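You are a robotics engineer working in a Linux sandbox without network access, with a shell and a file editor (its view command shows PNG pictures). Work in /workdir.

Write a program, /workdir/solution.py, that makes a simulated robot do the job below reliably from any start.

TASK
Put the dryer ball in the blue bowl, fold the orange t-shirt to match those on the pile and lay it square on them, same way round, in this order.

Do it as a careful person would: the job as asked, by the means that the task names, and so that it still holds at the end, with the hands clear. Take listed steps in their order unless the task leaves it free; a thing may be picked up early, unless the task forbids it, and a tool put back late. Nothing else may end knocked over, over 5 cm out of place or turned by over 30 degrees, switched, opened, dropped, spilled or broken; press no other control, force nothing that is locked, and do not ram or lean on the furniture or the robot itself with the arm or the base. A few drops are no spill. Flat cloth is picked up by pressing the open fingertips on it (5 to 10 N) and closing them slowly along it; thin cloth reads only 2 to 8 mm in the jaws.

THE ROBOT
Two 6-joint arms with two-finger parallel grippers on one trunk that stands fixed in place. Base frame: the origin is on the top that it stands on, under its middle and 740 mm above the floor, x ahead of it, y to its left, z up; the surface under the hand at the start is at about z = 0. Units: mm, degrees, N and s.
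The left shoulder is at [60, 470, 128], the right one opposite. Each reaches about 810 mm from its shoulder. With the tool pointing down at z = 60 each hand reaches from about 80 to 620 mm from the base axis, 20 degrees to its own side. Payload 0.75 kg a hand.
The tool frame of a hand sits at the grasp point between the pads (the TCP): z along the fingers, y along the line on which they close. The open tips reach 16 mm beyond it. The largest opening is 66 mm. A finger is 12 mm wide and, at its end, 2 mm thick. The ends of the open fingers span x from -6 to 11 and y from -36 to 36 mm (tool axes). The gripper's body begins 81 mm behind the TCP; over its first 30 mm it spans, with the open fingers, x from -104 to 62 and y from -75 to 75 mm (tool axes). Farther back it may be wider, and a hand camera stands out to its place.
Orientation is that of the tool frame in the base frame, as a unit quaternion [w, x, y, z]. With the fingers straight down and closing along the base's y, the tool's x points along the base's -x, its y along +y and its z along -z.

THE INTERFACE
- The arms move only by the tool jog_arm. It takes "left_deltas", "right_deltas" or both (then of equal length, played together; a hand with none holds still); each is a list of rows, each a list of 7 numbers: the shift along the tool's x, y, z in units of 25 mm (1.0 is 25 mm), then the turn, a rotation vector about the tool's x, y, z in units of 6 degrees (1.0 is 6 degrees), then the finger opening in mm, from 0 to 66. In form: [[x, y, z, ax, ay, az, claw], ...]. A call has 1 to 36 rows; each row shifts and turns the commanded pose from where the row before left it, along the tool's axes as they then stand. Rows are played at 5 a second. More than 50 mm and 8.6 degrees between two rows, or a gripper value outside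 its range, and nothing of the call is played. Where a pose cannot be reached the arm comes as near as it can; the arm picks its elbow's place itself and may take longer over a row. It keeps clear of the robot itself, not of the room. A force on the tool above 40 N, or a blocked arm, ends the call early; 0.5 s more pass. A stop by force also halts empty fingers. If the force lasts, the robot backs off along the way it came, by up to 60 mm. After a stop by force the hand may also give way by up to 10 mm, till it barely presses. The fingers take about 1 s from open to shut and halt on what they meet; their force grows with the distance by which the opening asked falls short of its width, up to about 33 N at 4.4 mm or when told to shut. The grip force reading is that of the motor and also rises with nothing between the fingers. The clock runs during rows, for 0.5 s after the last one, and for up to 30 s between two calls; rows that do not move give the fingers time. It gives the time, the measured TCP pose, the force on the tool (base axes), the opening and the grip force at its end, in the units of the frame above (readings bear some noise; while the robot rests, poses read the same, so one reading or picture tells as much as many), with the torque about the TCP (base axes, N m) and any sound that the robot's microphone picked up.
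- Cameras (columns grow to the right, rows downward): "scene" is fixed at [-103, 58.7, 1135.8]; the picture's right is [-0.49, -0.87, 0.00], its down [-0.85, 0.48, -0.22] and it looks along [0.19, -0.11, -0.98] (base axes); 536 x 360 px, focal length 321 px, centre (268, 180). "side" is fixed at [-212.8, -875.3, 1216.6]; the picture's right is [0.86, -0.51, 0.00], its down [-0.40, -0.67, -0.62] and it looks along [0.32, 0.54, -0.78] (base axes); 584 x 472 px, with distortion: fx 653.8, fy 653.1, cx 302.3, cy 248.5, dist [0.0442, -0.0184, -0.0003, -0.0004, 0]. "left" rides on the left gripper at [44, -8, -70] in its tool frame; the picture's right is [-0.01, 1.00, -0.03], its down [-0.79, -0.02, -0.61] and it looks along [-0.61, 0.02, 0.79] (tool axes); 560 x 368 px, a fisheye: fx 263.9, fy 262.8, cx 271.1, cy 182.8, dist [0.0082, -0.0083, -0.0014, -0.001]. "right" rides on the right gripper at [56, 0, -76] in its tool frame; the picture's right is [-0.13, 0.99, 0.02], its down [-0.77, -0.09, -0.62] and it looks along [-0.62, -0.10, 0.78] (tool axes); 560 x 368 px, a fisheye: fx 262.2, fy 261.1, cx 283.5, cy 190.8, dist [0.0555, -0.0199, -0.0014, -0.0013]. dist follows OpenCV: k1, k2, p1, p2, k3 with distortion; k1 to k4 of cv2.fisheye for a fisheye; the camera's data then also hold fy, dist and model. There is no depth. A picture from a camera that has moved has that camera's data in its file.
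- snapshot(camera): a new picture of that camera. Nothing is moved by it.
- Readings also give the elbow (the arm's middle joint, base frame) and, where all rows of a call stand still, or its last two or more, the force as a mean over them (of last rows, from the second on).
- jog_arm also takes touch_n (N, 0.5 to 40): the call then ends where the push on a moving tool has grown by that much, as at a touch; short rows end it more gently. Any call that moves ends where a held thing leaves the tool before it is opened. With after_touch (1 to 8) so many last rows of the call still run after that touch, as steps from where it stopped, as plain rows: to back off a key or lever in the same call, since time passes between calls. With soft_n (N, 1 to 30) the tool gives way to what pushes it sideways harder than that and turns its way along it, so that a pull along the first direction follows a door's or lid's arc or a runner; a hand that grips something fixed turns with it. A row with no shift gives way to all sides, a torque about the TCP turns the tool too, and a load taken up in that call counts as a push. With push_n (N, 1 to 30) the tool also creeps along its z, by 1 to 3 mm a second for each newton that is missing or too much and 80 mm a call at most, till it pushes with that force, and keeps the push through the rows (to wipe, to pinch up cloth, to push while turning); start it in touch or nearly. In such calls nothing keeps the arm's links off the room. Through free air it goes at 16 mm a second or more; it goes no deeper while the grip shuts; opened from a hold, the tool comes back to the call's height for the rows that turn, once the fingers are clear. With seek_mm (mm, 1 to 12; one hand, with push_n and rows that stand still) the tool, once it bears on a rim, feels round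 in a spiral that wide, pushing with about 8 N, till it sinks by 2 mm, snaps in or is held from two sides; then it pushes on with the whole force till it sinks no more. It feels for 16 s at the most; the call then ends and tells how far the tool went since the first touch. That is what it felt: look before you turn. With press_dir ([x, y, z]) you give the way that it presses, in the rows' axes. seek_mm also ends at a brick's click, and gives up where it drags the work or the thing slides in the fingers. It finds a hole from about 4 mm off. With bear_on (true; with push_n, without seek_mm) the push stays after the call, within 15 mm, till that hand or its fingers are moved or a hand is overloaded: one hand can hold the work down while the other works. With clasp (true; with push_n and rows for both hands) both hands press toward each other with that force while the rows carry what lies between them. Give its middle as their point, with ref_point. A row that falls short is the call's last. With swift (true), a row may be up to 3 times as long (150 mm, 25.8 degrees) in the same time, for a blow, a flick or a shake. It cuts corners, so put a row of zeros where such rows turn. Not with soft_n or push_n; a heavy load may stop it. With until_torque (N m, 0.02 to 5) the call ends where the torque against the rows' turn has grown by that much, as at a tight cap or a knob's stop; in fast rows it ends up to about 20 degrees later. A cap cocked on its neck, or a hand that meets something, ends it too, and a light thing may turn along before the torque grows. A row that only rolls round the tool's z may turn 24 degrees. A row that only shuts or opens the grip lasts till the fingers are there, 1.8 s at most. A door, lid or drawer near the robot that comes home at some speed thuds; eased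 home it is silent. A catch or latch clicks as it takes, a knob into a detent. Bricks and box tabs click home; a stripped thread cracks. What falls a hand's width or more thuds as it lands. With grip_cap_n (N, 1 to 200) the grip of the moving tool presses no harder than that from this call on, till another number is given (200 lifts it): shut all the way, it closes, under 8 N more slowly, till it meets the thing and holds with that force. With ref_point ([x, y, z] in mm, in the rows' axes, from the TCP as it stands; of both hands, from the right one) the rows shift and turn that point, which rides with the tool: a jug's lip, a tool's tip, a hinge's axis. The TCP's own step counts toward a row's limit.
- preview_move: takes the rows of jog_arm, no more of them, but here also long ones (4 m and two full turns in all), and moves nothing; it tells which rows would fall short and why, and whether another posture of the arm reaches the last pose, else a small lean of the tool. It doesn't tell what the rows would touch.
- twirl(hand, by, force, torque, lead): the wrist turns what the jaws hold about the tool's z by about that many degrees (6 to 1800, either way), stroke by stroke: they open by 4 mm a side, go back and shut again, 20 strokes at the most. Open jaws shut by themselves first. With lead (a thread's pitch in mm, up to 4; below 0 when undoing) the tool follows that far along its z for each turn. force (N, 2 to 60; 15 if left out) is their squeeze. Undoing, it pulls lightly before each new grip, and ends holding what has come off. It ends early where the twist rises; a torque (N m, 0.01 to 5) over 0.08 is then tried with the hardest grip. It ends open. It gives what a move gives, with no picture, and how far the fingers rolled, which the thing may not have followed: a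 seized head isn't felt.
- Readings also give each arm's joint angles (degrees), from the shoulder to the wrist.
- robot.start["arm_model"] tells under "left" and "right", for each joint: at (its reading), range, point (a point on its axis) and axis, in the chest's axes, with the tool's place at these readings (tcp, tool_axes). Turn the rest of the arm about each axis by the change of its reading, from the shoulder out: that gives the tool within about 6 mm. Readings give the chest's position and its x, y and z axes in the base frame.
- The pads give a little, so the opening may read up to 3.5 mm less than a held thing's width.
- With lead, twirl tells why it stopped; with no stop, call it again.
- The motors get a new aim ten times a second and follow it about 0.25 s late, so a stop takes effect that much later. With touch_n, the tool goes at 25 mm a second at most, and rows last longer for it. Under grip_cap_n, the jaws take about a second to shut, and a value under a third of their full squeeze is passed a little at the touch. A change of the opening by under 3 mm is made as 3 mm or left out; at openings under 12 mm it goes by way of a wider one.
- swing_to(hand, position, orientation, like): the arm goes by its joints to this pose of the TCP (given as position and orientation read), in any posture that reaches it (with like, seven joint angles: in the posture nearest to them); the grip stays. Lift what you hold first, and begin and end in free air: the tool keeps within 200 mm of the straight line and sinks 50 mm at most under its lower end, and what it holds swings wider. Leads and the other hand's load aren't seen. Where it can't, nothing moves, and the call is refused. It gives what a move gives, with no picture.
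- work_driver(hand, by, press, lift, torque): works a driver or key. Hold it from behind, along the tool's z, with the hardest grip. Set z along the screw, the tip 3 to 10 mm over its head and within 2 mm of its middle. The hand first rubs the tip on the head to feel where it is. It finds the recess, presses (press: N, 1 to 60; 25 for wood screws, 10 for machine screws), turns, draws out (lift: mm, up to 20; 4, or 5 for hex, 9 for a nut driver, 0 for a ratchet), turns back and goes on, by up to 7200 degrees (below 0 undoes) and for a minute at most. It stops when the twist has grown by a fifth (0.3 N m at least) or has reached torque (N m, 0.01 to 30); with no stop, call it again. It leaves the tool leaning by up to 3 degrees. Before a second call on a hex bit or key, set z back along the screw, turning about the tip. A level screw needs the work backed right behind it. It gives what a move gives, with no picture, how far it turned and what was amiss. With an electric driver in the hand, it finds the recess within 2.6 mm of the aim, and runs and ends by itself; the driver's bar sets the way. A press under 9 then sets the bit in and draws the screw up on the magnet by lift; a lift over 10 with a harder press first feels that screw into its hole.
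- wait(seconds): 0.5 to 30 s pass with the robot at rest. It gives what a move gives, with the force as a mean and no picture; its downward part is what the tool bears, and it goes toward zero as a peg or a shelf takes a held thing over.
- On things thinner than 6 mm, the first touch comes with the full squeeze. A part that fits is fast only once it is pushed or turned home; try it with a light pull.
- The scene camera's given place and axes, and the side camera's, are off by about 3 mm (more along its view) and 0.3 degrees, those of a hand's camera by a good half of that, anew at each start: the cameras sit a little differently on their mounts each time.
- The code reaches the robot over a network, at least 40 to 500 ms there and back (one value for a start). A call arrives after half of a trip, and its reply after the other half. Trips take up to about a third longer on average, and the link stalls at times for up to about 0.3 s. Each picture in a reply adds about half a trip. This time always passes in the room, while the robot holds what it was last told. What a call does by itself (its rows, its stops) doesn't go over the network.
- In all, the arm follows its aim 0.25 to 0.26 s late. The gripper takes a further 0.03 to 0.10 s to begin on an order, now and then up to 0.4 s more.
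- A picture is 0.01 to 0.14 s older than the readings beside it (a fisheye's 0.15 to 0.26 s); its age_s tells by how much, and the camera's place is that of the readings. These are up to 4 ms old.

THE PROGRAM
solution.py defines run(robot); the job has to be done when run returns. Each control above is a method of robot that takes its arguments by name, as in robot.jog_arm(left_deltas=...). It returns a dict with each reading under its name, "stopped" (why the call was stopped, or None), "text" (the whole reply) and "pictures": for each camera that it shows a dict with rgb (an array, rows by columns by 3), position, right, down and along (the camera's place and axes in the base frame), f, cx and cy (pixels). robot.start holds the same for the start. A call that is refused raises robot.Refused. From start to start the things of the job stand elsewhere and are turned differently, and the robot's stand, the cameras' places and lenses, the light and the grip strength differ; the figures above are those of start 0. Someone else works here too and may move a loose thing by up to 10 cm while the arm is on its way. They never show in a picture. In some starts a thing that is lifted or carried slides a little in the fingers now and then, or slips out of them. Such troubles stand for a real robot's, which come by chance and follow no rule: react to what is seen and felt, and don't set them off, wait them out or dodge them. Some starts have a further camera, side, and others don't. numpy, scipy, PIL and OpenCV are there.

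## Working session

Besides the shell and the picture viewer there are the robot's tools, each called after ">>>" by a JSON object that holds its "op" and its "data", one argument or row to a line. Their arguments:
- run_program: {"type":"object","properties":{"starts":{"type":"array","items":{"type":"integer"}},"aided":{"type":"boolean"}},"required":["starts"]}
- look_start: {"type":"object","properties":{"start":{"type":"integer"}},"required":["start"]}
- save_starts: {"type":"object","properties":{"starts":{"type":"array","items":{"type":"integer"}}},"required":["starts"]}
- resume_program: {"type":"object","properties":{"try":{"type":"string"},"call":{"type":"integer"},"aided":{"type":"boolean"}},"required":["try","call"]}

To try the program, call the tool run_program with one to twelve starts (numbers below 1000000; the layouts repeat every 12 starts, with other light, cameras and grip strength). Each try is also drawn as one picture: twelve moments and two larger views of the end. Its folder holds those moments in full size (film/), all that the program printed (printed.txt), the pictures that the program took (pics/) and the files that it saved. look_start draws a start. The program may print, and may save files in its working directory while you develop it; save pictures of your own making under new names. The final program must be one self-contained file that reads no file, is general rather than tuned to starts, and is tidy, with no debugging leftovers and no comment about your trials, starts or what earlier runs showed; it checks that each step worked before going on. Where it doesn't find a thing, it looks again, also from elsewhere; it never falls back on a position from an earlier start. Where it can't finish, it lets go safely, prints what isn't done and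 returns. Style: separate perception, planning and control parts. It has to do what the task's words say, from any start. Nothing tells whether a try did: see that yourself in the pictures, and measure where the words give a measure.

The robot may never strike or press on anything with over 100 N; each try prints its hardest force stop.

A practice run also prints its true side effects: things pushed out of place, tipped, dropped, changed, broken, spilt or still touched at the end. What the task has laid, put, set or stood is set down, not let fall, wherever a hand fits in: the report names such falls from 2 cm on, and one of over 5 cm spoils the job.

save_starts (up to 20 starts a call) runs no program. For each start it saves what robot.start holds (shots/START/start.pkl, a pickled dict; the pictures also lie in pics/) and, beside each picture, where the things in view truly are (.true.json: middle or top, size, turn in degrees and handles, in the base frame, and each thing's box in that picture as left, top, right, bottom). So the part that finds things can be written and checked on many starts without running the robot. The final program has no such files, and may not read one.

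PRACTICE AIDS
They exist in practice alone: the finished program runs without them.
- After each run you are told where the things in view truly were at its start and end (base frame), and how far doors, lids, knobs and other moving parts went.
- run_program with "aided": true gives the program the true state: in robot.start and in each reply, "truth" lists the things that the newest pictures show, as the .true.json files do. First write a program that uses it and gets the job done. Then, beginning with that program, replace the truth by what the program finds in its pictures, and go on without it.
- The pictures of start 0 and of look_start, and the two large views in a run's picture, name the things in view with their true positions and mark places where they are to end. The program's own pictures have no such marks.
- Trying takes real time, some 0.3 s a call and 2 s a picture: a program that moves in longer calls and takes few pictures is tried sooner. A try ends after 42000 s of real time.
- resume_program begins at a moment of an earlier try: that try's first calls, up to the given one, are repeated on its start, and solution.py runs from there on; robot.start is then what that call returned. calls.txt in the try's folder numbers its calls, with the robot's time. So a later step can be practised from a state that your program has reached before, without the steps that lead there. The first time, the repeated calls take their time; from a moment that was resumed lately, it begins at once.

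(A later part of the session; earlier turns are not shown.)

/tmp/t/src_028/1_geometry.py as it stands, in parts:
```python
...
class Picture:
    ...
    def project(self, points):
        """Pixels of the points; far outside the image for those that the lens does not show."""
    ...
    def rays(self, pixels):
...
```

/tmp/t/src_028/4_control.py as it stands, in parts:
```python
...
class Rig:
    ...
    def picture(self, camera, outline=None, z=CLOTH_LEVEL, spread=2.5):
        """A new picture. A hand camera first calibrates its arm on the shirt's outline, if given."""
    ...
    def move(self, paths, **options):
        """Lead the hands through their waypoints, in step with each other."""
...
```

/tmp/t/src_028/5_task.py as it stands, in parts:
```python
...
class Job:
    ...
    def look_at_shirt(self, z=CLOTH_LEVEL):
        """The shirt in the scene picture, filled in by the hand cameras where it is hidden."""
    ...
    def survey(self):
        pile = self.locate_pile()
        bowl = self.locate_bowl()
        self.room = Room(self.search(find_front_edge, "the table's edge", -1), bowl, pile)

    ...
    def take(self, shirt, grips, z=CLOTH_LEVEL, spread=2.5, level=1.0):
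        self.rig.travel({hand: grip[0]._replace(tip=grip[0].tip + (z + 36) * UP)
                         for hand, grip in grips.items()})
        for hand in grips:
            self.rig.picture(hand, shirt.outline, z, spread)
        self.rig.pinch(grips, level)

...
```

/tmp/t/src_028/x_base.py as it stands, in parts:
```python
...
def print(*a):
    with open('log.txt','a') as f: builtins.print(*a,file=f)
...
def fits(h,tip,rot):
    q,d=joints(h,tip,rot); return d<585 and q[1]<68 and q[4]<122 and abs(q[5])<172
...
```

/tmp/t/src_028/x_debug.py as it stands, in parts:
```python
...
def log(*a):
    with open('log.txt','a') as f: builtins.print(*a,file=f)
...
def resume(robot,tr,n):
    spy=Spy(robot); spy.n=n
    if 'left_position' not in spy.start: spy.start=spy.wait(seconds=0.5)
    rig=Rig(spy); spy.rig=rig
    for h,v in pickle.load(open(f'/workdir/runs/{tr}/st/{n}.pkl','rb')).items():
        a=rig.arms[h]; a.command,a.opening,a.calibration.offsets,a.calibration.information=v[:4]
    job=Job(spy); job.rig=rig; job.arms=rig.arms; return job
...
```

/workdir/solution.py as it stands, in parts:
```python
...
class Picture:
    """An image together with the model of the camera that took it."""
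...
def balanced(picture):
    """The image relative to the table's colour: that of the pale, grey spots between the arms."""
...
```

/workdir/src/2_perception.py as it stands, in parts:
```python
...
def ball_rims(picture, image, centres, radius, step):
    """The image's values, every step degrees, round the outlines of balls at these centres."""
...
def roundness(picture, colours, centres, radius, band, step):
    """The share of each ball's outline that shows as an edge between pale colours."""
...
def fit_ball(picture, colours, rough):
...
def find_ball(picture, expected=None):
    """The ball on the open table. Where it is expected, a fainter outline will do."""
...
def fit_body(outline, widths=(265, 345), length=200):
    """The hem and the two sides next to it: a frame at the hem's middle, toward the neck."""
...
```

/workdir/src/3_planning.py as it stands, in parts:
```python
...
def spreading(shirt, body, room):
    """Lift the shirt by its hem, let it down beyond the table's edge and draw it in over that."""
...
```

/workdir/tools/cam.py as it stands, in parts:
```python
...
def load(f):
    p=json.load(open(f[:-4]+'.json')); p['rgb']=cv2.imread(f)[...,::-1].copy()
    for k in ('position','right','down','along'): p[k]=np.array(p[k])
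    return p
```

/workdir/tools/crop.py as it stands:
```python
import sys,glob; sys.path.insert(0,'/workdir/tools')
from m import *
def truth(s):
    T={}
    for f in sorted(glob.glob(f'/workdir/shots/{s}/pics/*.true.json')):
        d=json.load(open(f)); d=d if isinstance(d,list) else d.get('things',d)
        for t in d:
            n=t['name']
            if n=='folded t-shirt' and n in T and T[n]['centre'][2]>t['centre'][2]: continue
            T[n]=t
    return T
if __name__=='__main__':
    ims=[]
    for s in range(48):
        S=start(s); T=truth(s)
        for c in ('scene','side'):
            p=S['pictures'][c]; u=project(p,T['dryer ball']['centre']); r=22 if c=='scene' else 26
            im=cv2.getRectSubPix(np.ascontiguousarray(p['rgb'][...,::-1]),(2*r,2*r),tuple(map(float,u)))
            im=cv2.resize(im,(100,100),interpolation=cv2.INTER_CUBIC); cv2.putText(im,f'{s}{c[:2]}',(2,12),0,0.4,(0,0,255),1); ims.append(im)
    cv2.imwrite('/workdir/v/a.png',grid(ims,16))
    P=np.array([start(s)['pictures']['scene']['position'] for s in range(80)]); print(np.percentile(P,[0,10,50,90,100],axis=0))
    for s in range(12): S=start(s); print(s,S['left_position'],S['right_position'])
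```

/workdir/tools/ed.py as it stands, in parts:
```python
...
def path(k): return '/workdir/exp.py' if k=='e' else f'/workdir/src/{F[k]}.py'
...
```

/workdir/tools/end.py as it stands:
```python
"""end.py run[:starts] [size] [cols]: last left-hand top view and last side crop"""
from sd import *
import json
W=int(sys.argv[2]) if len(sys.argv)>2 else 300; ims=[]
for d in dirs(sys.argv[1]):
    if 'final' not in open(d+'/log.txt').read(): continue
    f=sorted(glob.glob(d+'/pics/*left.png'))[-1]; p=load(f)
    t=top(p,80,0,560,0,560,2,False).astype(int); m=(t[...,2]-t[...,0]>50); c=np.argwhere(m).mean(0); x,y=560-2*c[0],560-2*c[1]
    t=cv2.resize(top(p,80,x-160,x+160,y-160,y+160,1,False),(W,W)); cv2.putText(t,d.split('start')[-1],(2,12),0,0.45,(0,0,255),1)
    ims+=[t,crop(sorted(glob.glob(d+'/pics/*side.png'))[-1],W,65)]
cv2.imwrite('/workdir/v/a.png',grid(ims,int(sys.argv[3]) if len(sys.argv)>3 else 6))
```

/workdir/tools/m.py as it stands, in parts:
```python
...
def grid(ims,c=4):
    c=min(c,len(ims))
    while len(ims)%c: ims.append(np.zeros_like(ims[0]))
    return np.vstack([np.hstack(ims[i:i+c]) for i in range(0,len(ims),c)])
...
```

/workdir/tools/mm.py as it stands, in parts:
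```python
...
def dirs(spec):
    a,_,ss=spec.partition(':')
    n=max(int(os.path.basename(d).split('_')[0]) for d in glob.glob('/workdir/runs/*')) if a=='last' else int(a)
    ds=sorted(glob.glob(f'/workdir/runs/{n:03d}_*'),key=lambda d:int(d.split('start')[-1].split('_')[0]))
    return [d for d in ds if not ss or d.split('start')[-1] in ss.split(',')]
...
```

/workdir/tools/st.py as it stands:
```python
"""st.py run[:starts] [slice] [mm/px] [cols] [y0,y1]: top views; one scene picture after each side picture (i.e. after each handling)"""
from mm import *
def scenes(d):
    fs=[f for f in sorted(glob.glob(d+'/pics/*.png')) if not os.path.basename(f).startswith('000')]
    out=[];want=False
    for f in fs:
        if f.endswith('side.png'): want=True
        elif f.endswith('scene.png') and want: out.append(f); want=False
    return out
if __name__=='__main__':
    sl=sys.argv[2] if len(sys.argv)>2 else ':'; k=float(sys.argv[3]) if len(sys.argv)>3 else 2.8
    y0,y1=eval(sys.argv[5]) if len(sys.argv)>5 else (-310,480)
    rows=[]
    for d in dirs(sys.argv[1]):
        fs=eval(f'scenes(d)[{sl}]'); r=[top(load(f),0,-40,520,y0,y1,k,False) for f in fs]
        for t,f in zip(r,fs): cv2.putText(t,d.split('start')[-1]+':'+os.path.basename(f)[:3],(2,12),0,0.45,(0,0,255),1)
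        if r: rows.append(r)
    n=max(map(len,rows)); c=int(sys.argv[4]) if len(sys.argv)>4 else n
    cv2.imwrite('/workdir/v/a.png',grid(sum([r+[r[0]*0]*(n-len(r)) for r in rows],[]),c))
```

View /workdir/v/a.png

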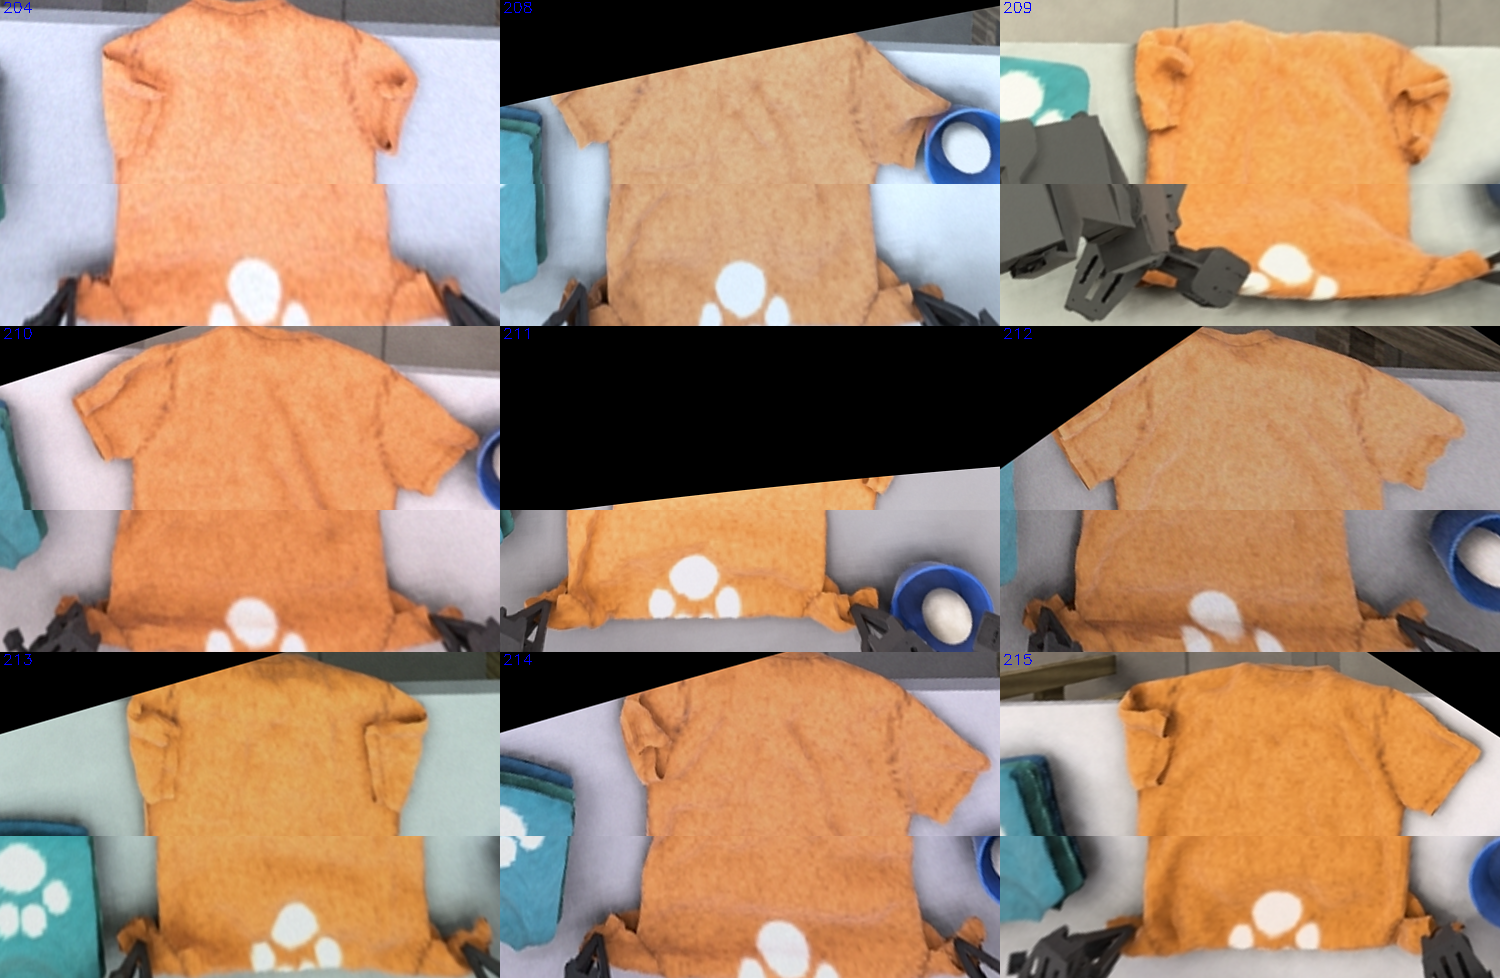

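```bash
cd /workdir && cp exp.py /tmp/t/exp_full.py; grep -n "truth\|handle/take" runs/029_start204/log.txt | cut -c1-60 | sed -n 8,16p; grep -h "found" runs/029_start204/log.txt | head -3 | cut -c1-150
cat > exp.py <<'E'

def run(robot):
    try: go(robot)
    except Exception as e: log('FAIL',traceback.format_exc()); print('FAIL',repr(e)[:90])
def go(robot):
    j=resume(robot,'029_start204',N); rig=j.rig
    j.survey(); sh=j.look_at_shirt(); H=spreading(sh,fit_body(sh.outline),j.room)
    j.take(sh,H.grips); rig.picture('side')
    P={h:p[:4]+[p[3]._replace(tip=(p[3].tip+p[4].tip)/2)]+p[4:5]+[p[4]._replace(tip=.8*p[4].tip+.2*p[5].tip),p[4]._replace(tip=.6*p[4].tip+.4*p[5].tip),p[5]._replace(tip=.4*p[4].tip+.6*p[5].tip),p[5]._replace(tip=.2*p[4].tip+.8*p[5].tip)]+p[5:] for h,p in H.paths.items()}
    for i in range(len(P['left'])):
        rig.move({h:[p[i]] for h,p in P.items()}); rig.picture('side')
E
```

```text
44:   truth 34 [[311, -109, 2], [319, -85, 1], [238, -19, 1]
59:   truth 46 [[311, -109, 2], [319, -85, 1], [238, -19, 1]
60:[47 80s/77] handle/take l[233 -17 55] e[ 3 1 -1] F[ 0 -1 
70:   truth 58 [[396, -164, 1], [398, 130, 1], [153, 206, 7]
71:[59 106s/287] handle/take l[406 133 43] e[3 1 3] F[ 1 -1 
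82:   truth 71 [[88, -132, 5], [83, 134, 4], [423, 112, 12],
84:[72 131s/426] handle/take l[413 164 42] e[1 0 2] F[0 0 4]
92:   truth 81 [[88, -129, 5], [100, 137, 4], [422, 87, 13],
94:[82 145s/495] handle/take l[125 147 41] e[ 3 2 -1] F[0 0 
found the pile Box(frame=F([337.8 381.4],1.7), length=np.float64(215.31607608395365), width=np.float64(176.6404270834513))
found the blue bowl Round(centre=array([ 278.9, -492. ]), radius=59.71533966064453)
found the table's edge F([485.7 -17. ],-2.0)
```

```bash
cd /workdir && sed -i 's/029_start204.,N)/029_start204'"'"',57)/' exp.py && grep -n resume exp.py && ./mk
```

```text
6:    j=resume(robot,'029_start204',57); rig=j.rig
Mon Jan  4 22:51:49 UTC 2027
```

>>> {"op": "resume_program", "data": {
  "try": "029_start204",
  "call": 57
}}

```text
start 204: the program ran to its end; ended at 129 s after 37 calls; force stops 0; side effects: child tee is still touched; picture: runs/030_start204/film.png
truly, at the start (base frame, mm): dryer ball middle [100.0, 258.0, 27.0], turned 71.0 degrees; blue bowl top [272.0, -494.0, 3.0], turned 97.0 degrees; orange t-shirt middle [270.0, -110.0, 20.0], its own corners (two of the hem, then the upper outer ends) [[311.0, -109.0, 2.0], [319.0, -85.0, 1.0], [238.0, -19.0, 1.0], [392.0, -172.0, 1.0]], the middle of its top edge [281.0, -158.0, 1.0], 28% lying open; folded t-shirt middle [336.0, 383.0, 51.0], turned 91.0 degrees; folded t-shirt middle [328.0, 375.0, 30.0], turned 92.0 degrees; folded t-shirt middle [334.0, 384.0, 10.0], turned 89.0 degrees; enamel bowl middle [272.0, -494.0, 19.0], turned 97.0 degrees; side brush middle [265.0, 832.0, 41.0], turned 88.0 degrees
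truly, at the end (base frame, mm): dryer ball middle [283.0, -493.0, 31.0], turned -15.0 degrees; blue bowl top [272.0, -494.0, 3.0], turned 97.0 degrees; orange t-shirt middle [314.0, -1.0, 3.0], its own corners (two of the hem, then the upper outer ends) [[94.0, -135.0, 10.0], [88.0, 134.0, 6.0], [426.0, 110.0, 12.0], [440.0, -191.0, 16.0]], the middle of its top edge [502.0, 1.0, -22.0], 89% lying open; folded t-shirt middle [328.0, 375.0, 30.0], turned 92.0 degrees; folded t-shirt middle [336.0, 383.0, 51.0], turned 91.0 degrees; folded t-shirt middle [334.0, 384.0, 10.0], turned 89.0 degrees; enamel bowl middle [272.0, -494.0, 19.0], turned 97.0 degrees
```

```bash
cd /workdir/tools && rm -f ../v/a.png; cat > fx.py <<'E'
"""fx.py dir x0,x1,y0,y1,z0,z1 [W] [cols] [slice]: side pictures cropped to a world box"""
from mm import *
b=eval(sys.argv[2]); W=int(sys.argv[3]); ims=[]
for d in dirs(sys.argv[1]):
  fs=sorted(glob.glob(d+'/pics/*side.png'))
  for f in eval('fs[%s]'%(sys.argv[5] if len(sys.argv)>5 else ':')):
    q=project(load(f),np.array([(x,y,z) for x in b[:2] for y in b[2:4] for z in b[4:]],float)); c=(q.max(0)+q.min(0))/2; s=int(np.ptp(q,axis=0).max())
    t=cv2.resize(cv2.getRectSubPix(cv2.imread(f),(s,s),tuple(c)),(W,W),interpolation=cv2.INTER_CUBIC); cv2.putText(t,d.split('start')[-1]+':'+os.path.basename(f)[:3],(2,12),0,0.45,(0,0,255),1); ims.append(t)
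cv2.imwrite('/workdir/v/a.png',grid(ims,int(sys.argv[4])))
E
python fx.py 030 350,500,-270,270,-200,200 380 5
```

```text
(no output)
```

View /workdir/v/a.png

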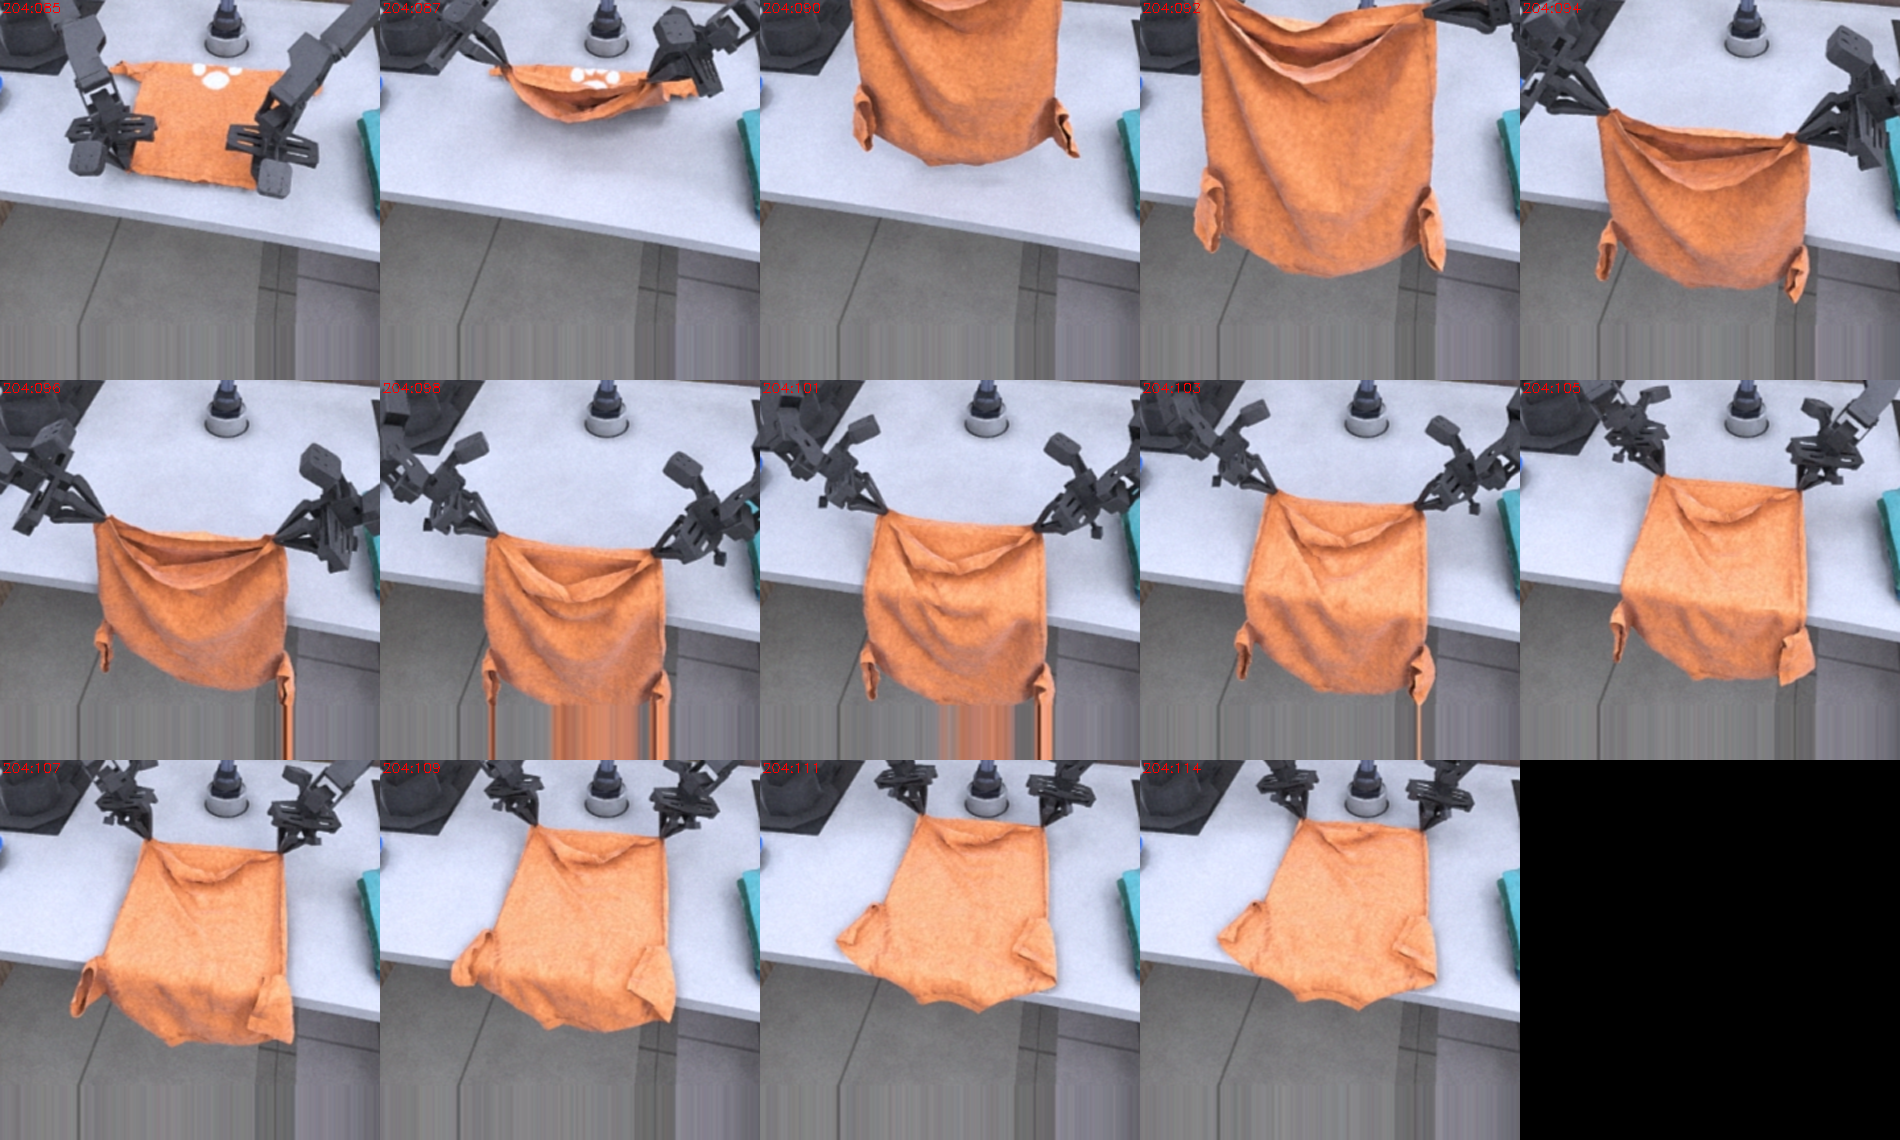

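```bash
cd /workdir && cat > /tmp/t/hc.py <<'E'
import re,glob,sys,numpy as np
for run in sys.argv[1:]:
  for d in sorted(glob.glob(f'/workdir/runs/{run}_start*')):
    st=0; out=[]; want=False
    for l in open(d+'/log.txt'):
        if 'take/pinch' in l: st+=1; w=re.findall(r' w([\d.]+)',l); F=re.findall(r'F\[ ?(-?\d+) +(-?\d+) +(-?\d+)',l); tips=[np.int_(x) for x in re.findall(r'[lr]\[ ?(-?\d+) +(-?\d+) +(-?\d+)',l)]
        if 'handle/lay' in l: w2=re.findall(r' w([\d.]+)',l)
        if 'let_go' in l: want=True
        if l.startswith('   truth') and want:
            want=False; c=np.array(eval(l[l.index('[['):l.index(']]')+2])); out.append(f"hem {np.linalg.norm(c[0]-c[1]):.0f}")
            if len(out)==2: out.append(f"{w} {w2} tips {np.linalg.norm(tips[0]-tips[1]):.0f} Fz {[f[2] for f in F]}"); break
    print(d[-12:],*out)
E
python /tmp/t/hc.py 029 028 017 014
```

```text
029_start204 hem 294 hem 266 ['2.2', '2.2'] ['2.5', '2.0'] tips 244 Fz ['15', '14']
029_start205
029_start206 hem 294 hem 263 ['2.4', '2.4'] ['2.2', '2.4'] tips 235 Fz ['11', '12']
029_start207 hem 313
029_start208 hem 281 hem 272 ['1.5', '2.7'] ['1.2', '2.7'] tips 223 Fz ['15', '13']
029_start209 hem 306 hem 273 ['2.1', '2.2'] ['2.1', '2.3'] tips 241 Fz ['14', '13']
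029_start210 hem 285 hem 269 ['1.8', '2.2'] ['1.4', '2.2'] tips 226 Fz ['12', '11']
029_start211 hem 287 hem 271 ['2.2', '2.8'] ['2.3', '2.6'] tips 235 Fz ['13', '13']
029_start212 hem 288 hem 250 ['2.8', '2.6'] ['2.4', '2.5'] tips 237 Fz ['12', '14']
029_start213 hem 294 hem 265 ['2.6', '4.3'] ['2.3', '3.6'] tips 240 Fz ['12', '13']
029_start214 hem 292 hem 269 ['3.6', '2.5'] ['2.0', '2.3'] tips 233 Fz ['12', '12']
029_start215 hem 292 hem 264 ['2.5', '2.2'] ['2.2', '2.2'] tips 234 Fz ['13', '11']
028_start204 hem 290 hem 271 ['2.5', '3.0'] ['2.5', '2.5'] tips 243 Fz ['15', '13']
028_start205 hem 290 hem 265 ['2.4', '2.1'] ['2.3', '2.3'] tips 239 Fz ['11', '12']
028_start206 hem 299 hem 277 ['2.6', '4.4'] ['2.6', '2.4'] tips 237 Fz ['11', '12']
028_start207 hem 303 hem 282 ['2.2', '2.6'] ['1.9', '2.2'] tips 238 Fz ['11', '10']
028_start208 hem 282 hem 282 ['2.1', '2.4'] ['1.8', '2.4'] tips 228 Fz ['12', '14']
028_start209 hem 297 hem 278 ['2.1', '3.9'] ['1.7', '2.3'] tips 240 Fz ['13', '13']
028_start210 hem 289 hem 288 ['2.2', '4.0'] ['2.2', '2.2'] tips 227 Fz ['13', '12']
028_start211 hem 289 hem 270 ['2.4', '3.6'] ['2.3', '2.3'] tips 235 Fz ['13', '13']
028_start212 hem 293 hem 264 ['3.1', '2.3'] ['3.0', '2.3'] tips 239 Fz ['13', '14']
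028_start213 hem 294 hem 272 ['2.3', '4.0'] ['2.3', '2.6'] tips 235 Fz ['13', '12']
028_start214 hem 297 hem 278 ['3.9', '4.7'] ['1.8', '2.3'] tips 237 Fz ['12', '10']
028_start215 hem 291 hem 284 ['2.5', '4.0'] ['2.2', '2.2'] tips 235 Fz ['14', '12']
017_start204 hem 284 hem 287 ['7.0', '6.5'] ['2.2', '2.0'] tips 242 Fz ['15', '14']
017_start205 hem 292 hem 294 ['1.9', '7.0'] ['1.9', '2.8'] tips 247 Fz ['16', '10']
017_start206 hem 302 hem 301 ['6.6', '2.9'] ['2.0', '2.6'] tips 247 Fz ['12', '13']
017_start207 hem 300 hem 290 ['8.0', '2.9'] ['2.2', '2.9'] tips 249 Fz ['11', '10']
017_start208 hem 285 hem 278 ['2.1', '3.0'] ['2.1', '3.0'] tips 238 Fz ['10', '9']
017_start209 hem 297 hem 299 ['2.5', '8.5'] ['2.5', '2.9'] tips 257 Fz ['11', '12']
017_start210 hem 287 hem 295 ['3.2', '6.5'] ['2.9', '2.9'] tips 242 Fz ['9', '10']
017_start211 hem 289 hem 279 ['3.6', '3.5'] ['3.3', '3.4'] tips 251 Fz ['12', '8']
017_start212 hem 292 hem 293 ['2.8', '2.3'] ['2.6', '2.2'] tips 245 Fz ['11', '7']
017_start213 hem 299 hem 291 ['2.6', '4.0'] ['2.6', '3.6'] tips 255 Fz ['7', '10']
017_start214 hem 295 hem 294 ['1.8', '3.5'] ['1.8', '3.2'] tips 245 Fz ['10', '11']
017_start215 hem 289 hem 288 ['1.9', '3.1'] ['1.9', '2.8'] tips 245 Fz ['13', '13']
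014_start204 hem 285 hem 291 ['1.9', '3.1'] ['1.9', '2.8'] tips 245 Fz ['13', '13']
014_start205 hem 306 hem 302 ['1.9', '3.1'] ['1.9', '2.8'] tips 245 Fz ['13', '13']
014_start206 hem 297 hem 300 ['1.9', '3.1'] ['1.9', '2.8'] tips 245 Fz ['13', '13']
014_start207 hem 306 hem 292 ['1.9', '3.1'] ['1.9', '2.8'] tips 245 Fz ['13', '13']
014_start208 hem 284 hem 293 ['1.9', '3.1'] ['1.9', '2.8'] tips 245 Fz ['13', '13']
014_start209 hem 307 hem 300 ['1.9', '3.1'] ['1.9', '2.8'] tips 245 Fz ['13', '13']
014_start210 hem 280 hem 288 ['1.9', '3.1'] ['1.9', '2.8'] tips 245 Fz ['13', '13']
014_start211 hem 292 hem 280 ['1.9', '3.1'] ['1.9', '2.8'] tips 245 Fz ['13', '13']
014_start212 hem 293 hem 290 ['1.9', '3.1'] ['1.9', '2.8'] tips 245 Fz ['13', '13']
014_start213 hem 290 hem 283 ['1.9', '3.1'] ['1.9', '2.8'] tips 245 Fz ['13', '13']
014_start214 hem 290 hem 286 ['1.9', '3.1'] ['1.9', '2.8'] tips 245 Fz ['13', '13']
014_start215
```

```bash
cd /workdir/tools && rm -f ../v/a.png; python st.py 014 0:2 2.9 8 -300,300; grep -A19 "^def spreading" ../runs/014_start204/solution.py;  grep -A21 "^def stretching" ../runs/014_start204/solution.py | tail -15
```

```text
def spreading(shirt, body, room):
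    """Lift the shirt by its hem, let it down beyond the table's edge and draw it in over that."""
    frame, place, spots = body.frame, room.folding_place(), []
    near_hem = frame.to_local(shirt.outline.points)[:, 0] < 80
    for side in (1, -1):
        corner = farthest(shirt.outline, side * frame.across - frame.along, near_hem)
        spots.append(corner + 11 * frame.along - 17 * side * frame.across)
    half, brink = np.linalg.norm(spots[0] - spots[1]) / 2, -room.overhang(place.origin)
    grips, paths = {}, {}
    for hand, spot in share_out(spots, spots).items():
        grips[hand] = Grip(spot, standing_turn(hand, spot, frame.angle, 10), 34.0)
        inward = place.angle - 90 * SIDE[hand]
        paths[hand] = [Waypoint(at_height(spot + 60 * frame.along, 200))]
        paths[hand] += [Waypoint(place.point(along, half * SIDE[hand], z), tool(inward, 10, inward))
                        for along, z in ((brink - 90, 470), (brink + 30, 455), (brink + 30, 250),
                                         (brink - 40, 95), (90, 55), (22, 30), (14, 10))]
    return Handling(grips, paths, np.zeros(2))


def edge_grip(hand, edge, outward, depth, beyond, least_lean=0):
    for hand, cuff in share_out(cuffs, [cuff.origin for cuff in cuffs]).items():
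        spot = cuff.to_world((-28, 0))
        yaw = yaw_closing_along(hand, spot, cuff.angle + 90, -50)
        grips[hand] = Grip(spot, tool(yaw), 50.0)
        wide = middle + 215 * SIDE[hand]
        end = np.clip(wide, low + 25, high - 25)
        turn = tool(yaw + np.clip(wrapped(-90 - yaw), -35, 35), 20, -70 * SIDE[hand])
        paths[hand] = [Waypoint(at_height(centre + 1.2 * (spot - centre), 150))]
        paths[hand] += [Waypoint(np.array(tip, float), turn) for tip in (
            (330, wide, 340), (440, wide, 320), (380, wide, 180), (230, (wide + end) / 2, 105),
            (160, end, 65), (150, end, 15))]
    return Handling(grips, paths, np.zeros(2))


def spreading(shirt, body, room):
```

View /workdir/v/a.png

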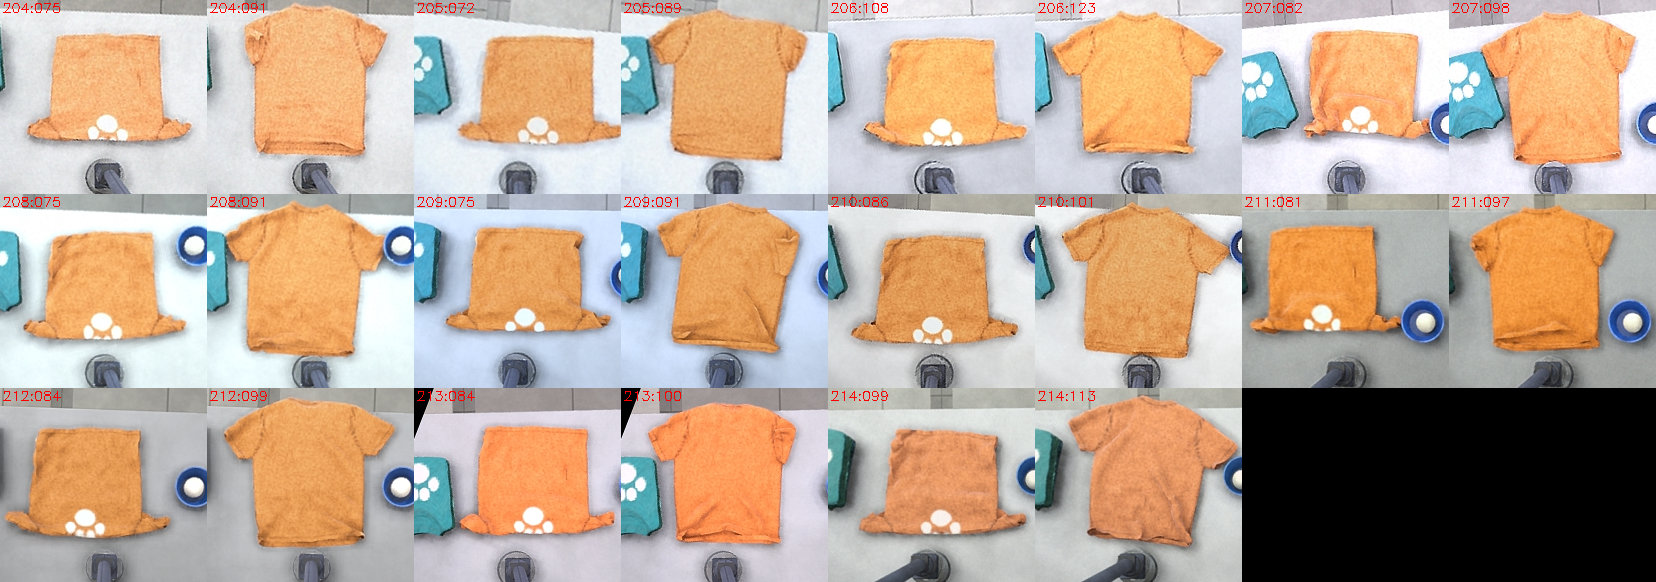

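```bash
cd /workdir; grep -v '^  File\|^    \|Traceback\|/park\|truth' runs/029_start205/log.txt | tail -n 14 | cut -c1-150; grep -n "take/pinch\|handle/lay" runs/029_start208/log.txt | sed -n 9,11p | cut -c1-150;  grep -B4 -m5 "take/pinch" runs/029_start208/log.txt | tail -5 | cut -c1-150; cd tools; rm -f ../v/a.png; python - <<'E'
from mm import *
a=sorted(glob.glob('/workdir/runs/029_start205/pics/*right.png'))[-2:]
b=[f for f in sorted(glob.glob('/workdir/runs/029_start208/pics/*right.png')) if 117<int(os.path.basename(f)[:3])<129]
cv2.imwrite('/workdir/v/a.png',np.hstack([cv2.imread(f) for f in a+b]))
E
```

```text
   ball 0.15 [458. 332.]
[47 79s/82] put_ball_in_bowl/search l[152 200 368] e[-3 0 -3] F[-3 5 -6] w65.7 L18 | r[ 339 -499 193] e[-1 1 -5] F[ 2 0 -3] w66.0 L1
   ball 0.22 [361. -17.]
[49 83s/87] put_ball_in_bowl/search l[299 95 349] e[-1 0 -1] F[-2 2 -2] w65.7 L19 | r[ 339 -499 193] e[-1 1 -5] F[ 0 1 -3] w66.0 L1
   ball 0.64 [348. -10.]
found the dryer ball Round(centre=array([348., -10.]), radius=np.float64(27.0))
[52 91s/94] put_ball_in_bowl/pick_ball r[348 -11 73] e[ 0 -1 1] F[0 1 3] w66.0 L0
   ball 0.17 [450. 358.]
<run_path>.Setback: the dryer ball is no longer where it was

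During handling of the above exception, another exception occurred:

<run_path>.Setback: the dryer ball is no longer where it was

102:[89 173s/606] take/pinch l[142 131 0] e[4 0 5] F[-2 7 11] w3.0 L1
103:[90 176s/631] handle/lay l[110 50 16] e[ 4 1 -1] F[-1 12 0] w3.0 L35
112:[100 192s/703] take/pinch r[ 434 -200 0] e[ 4 -1 8] F[-7 -6 9] w0.0 L0
[85 168s/574] handle/take l[143 146 45] e[ 2 -1 3] F[ 0 -2 3] w34.5 L1
   cal left 1.4 [-0.   0.3  0.1  1.4 -0.4  0.8] [ 2.6 -1.4 -4.1]
[87 170s/582] pinch/press l[142 147 1] e[ 2 -2 3] F[ 0 -2 4] w34.5 L0
[88 171s/590] pinch/press l[141 146 0] e[ 2 -3 5] F[0 0 9] w34.5 L0
[89 173s/606] take/pinch l[142 131 0] e[4 0 5] F[-2 7 11] w3.0 L1
```

View /workdir/v/a.png

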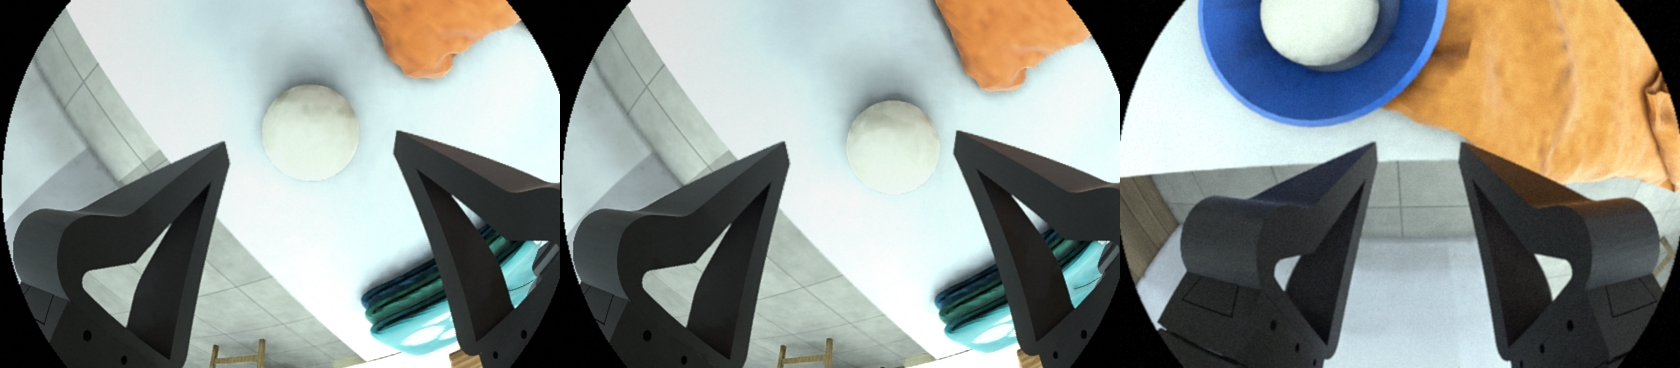

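```bash
cd /workdir && cat > /tmp/t/b2.py <<'E'
import sys; sys.path[:0]=['/workdir','/workdir/tools']
import solution as S, json, cv2, glob, numpy as np
S.log=print
def pic(f):
    d=json.load(open(f[:-4]+'.json')); d['rgb']=cv2.imread(f)[...,::-1]; return S.Picture(d)
if __name__=='__main__':
    f=sorted(glob.glob('/workdir/runs/029_start205/pics/*right.png'))[-1]; p=pic(f); c=S.balanced(p)
    for y in range(90,210,12): print(np.round(c[y,332]*100), p.rgb[y,332])
E
python /tmp/t/b2.py; cat /tmp/t/b.py | head -30
```

```text
[58. 60. 62.] [133. 148. 152.]
[69. 66. 61.] [158. 163. 150.]
[78. 75. 69.] [178. 184. 169.]
[82. 80. 73.] [188. 198. 180.]
[97. 96. 90.] [221. 236. 221.]
[100.  99.  93.] [227. 244. 229.]
[101.  99.  94.] [230. 245. 232.]
[102.  99.  96.] [232. 245. 236.]
[103. 100.  98.] [235. 248. 241.]
[100. 100. 101.] [228. 248. 248.]
import sys; sys.path[:0]=['/workdir','/workdir/tools']
from crop import *
import solution as S, time,re
from multiprocessing import Pool
jobs=[(f'/workdir/shots/{s}/pics/000_scene.png',[truth(s)['dryer ball']['centre']]) for s in range(80)]
for d in glob.glob('/workdir/runs/010_*'):
    balls=[eval(x) for x in re.findall(r'true ball (.*)',open(d+'/log.txt').read())]
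    fs=sorted(glob.glob(d+'/pics/*.png'))[4:]
    jobs+=[(f,balls) for f in [f for f in fs if 'scene' not in f]+[f for f in fs if 'scene' in f][5:7]]
def f(j):
    S.find_ball.fits=[]; p=S.Picture(load(j[0])); S.find_ball(p)
    ok=lambda b:min(np.linalg.norm(b.centre-np.array(t[:2])) for t in j[1])<(20 if 'scene' in j[0] else 55)
    t=max([s for s,b in S.find_ball.fits if ok(b)],default=0); w=max([(s,b.centre.round()) for s,b in S.find_ball.fits if not ok(b)],default=(0,0),key=lambda x:x[0])
    return j[0][9:].replace('/pics','').replace('runs/010_start','r')[:-4],t,w
cv2.setNumThreads(1)
with Pool(2) as P: R=P.map(f,jobs)
print(len(R),'true',np.histogram([r[1] for r in R],np.arange(0,1.01,.1))[0],'false',np.histogram([r[2][0] for r in R],np.arange(0,1.01,.1))[0])
print([(r[0],round(float(r[1]),2)) for r in R if 0.15<r[1]<0.6 or (r[1]<=.15 and 'scene' in r[0])])
print([(r[0],round(float(r[2][0]),2),r[2][1].tolist()) for r in R if r[2][0]>0.3][:20])
```

```bash
cd /workdir && cat > /tmp/t/b3.py <<'E'
from b2 import *
f=sorted(glob.glob('/workdir/runs/029_start205/pics/*right.png'))[-1]; p=pic(f); c=cv2.GaussianBlur(S.balanced(p),(0,0),1)
r=p.rays([[332,147]])[0]; g=p.position+r*(26-p.position[2])/r[2]; print(p.position,g, np.degrees(np.arccos(r@p.rays([[378,147]])[0])), np.linalg.norm(g-p.position))
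print(S.fit_ball(p,c,g)); S.find_ball(p); print(S.find_ball.fits[:3])
import pickle
st=pickle.load(open('/workdir/runs/029_start205/st/52.pkl','rb')); print(st['right'][2].round(3), st['left'][2])
E
cd /tmp/t; python b3.py; grep feel_table /workdir/runs/029_start205/log.txt | cut -c1-120
```

```text
[326.1 -49.2 159.8] [348.   17.9  26. ] 10.37600510171198 151.25876286298043
(np.float32(0.32203838), Round(centre=array([346. ,  10.9]), radius=np.float64(30.0)))
   ball 0.18 [450. 358.]
[(np.float32(0.15223338), Round(centre=array([410.,  38.]), radius=np.float64(25.0))), (np.float32(0.17634922), Round(centre=array([450., 358.]), radius=np.float64(26.0))), (np.float32(0.08943739), Round(centre=array([427., 166.]), radius=np.float64(25.0)))]
[ 0.  -0.  -0.  -0.   0.   0.   0.   0.   0.3] [ 0.   0.   0.  -0.  -0.   0.   0.   0.  -0.2]
[6 7s/8] go/feel_table l[343 1 24] e[1 1 0] F[ 0 -2 3] w19.6 L1
[7 7s/8] go/feel_table l[343 0 14] e[1 0 0] F[ 0 -1 3] w19.6 L1
[8 8s/9] go/feel_table l[343 1 10] e[1 1 0] F[1 0 4] w19.6 L1
[9 9s/9] go/feel_table l[344 1 6] e[2 1 0] F[ 1 -1 3] w19.6 L1
[10 10s/10] go/feel_table l[344 1 2] e[2 1 0] F[ 0 -2 3] w19.6 L1
[11 10s/10] go/feel_table l[344 1 1] e[2 1 3] F[ 0 -1 9] w19.6 L1
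[12 11s/11] go/feel_table l[344 1 0] e[2 1 6] F[ 0 -1 14] w19.6 L1
[14 19s/16] go/feel_table r[343 0 28] e[1 0 4] F[0 1 3] w20.1 L0
[15 19s/17] go/feel_table r[343 1 16] e[1 1 2] F[0 1 4] w20.1 L0
[16 20s/17] go/feel_table r[343 1 12] e[1 1 2] F[1 2 3] w20.1 L0
[17 21s/18] go/feel_table r[343 1 8] e[1 1 2] F[0 2 3] w20.1 L0
[18 22s/18] go/feel_table r[342 0 4] e[0 0 2] F[1 1 3] w20.1 L0
[19 22s/19] go/feel_table r[343 0 0] e[1 0 2] F[1 1 4] w20.1 L0
[20 23s/20] go/feel_table r[343 0 0] e[1 0 6] F[ 2 5 13] w20.0 L0
```

```bash
cd /tmp/t && cat > b3.py <<'E'
from b2 import *
f=sorted(glob.glob('/workdir/runs/029_start205/pics/*right.png'))[-1]; p=pic(f); c=cv2.GaussianBlur(S.balanced(p),(0,0),1)
im=cv2.resize(cv2.imread(f)[70:230,250:410],None,fx=3,fy=3)
for cen,R,col in (((348,18,26),27,(0,0,255)),((346,11,30),30,(0,200,0))):
    cen=np.array([cen],float); print(S.roundness(p,c,cen,R,2,7.5),S.roundness(p,c,cen,26,3.5,15))
    xy=np.dstack(np.indices(c.shape[:2])[::-1]).astype(np.float32)
    for q in S.ball_rims(p,xy,cen,R,15)[0]: cv2.circle(im,(int((q[0]-250)*3),int((q[1]-70)*3)),2,col,-1)
cen=np.array([(348,18,26)],float)
print(np.hstack([S.ball_rims(p,c,cen,27+o,30)[0] for o in (-2,2,13)]).__mul__(100).astype(int))
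cv2.imwrite('/workdir/v/a.png',im)
E
rm /workdir/v/a.png; python b3.py
```

```text
[0.3] [0.1]
[0.3] [-0.4]
[[ 98  97  92  97  98  98 104  99  99]
 [ 94  93  88  88  90  90  95  98  97]
 [ 81  80  74  69  71  70  89  92  94]
 [ 68  66  61  51  51  50  74  76  77]
 [ 71  68  63  47  46  45  66  68  69]
 [ 75  71  65  55  55  53  74  76  77]
 [ 83  78  72  75  74  72  89  92  92]
 [ 94  91  85  90  91  89  24  25  25]
 [ 99  98  91  94  95  93  97 100 100]
 [103 100  97  98  98  97  99 101 101]
 [103 100  97 100  99  99 104 101 101]
 [102  99  96  99  98  98 105 100 100]]
```

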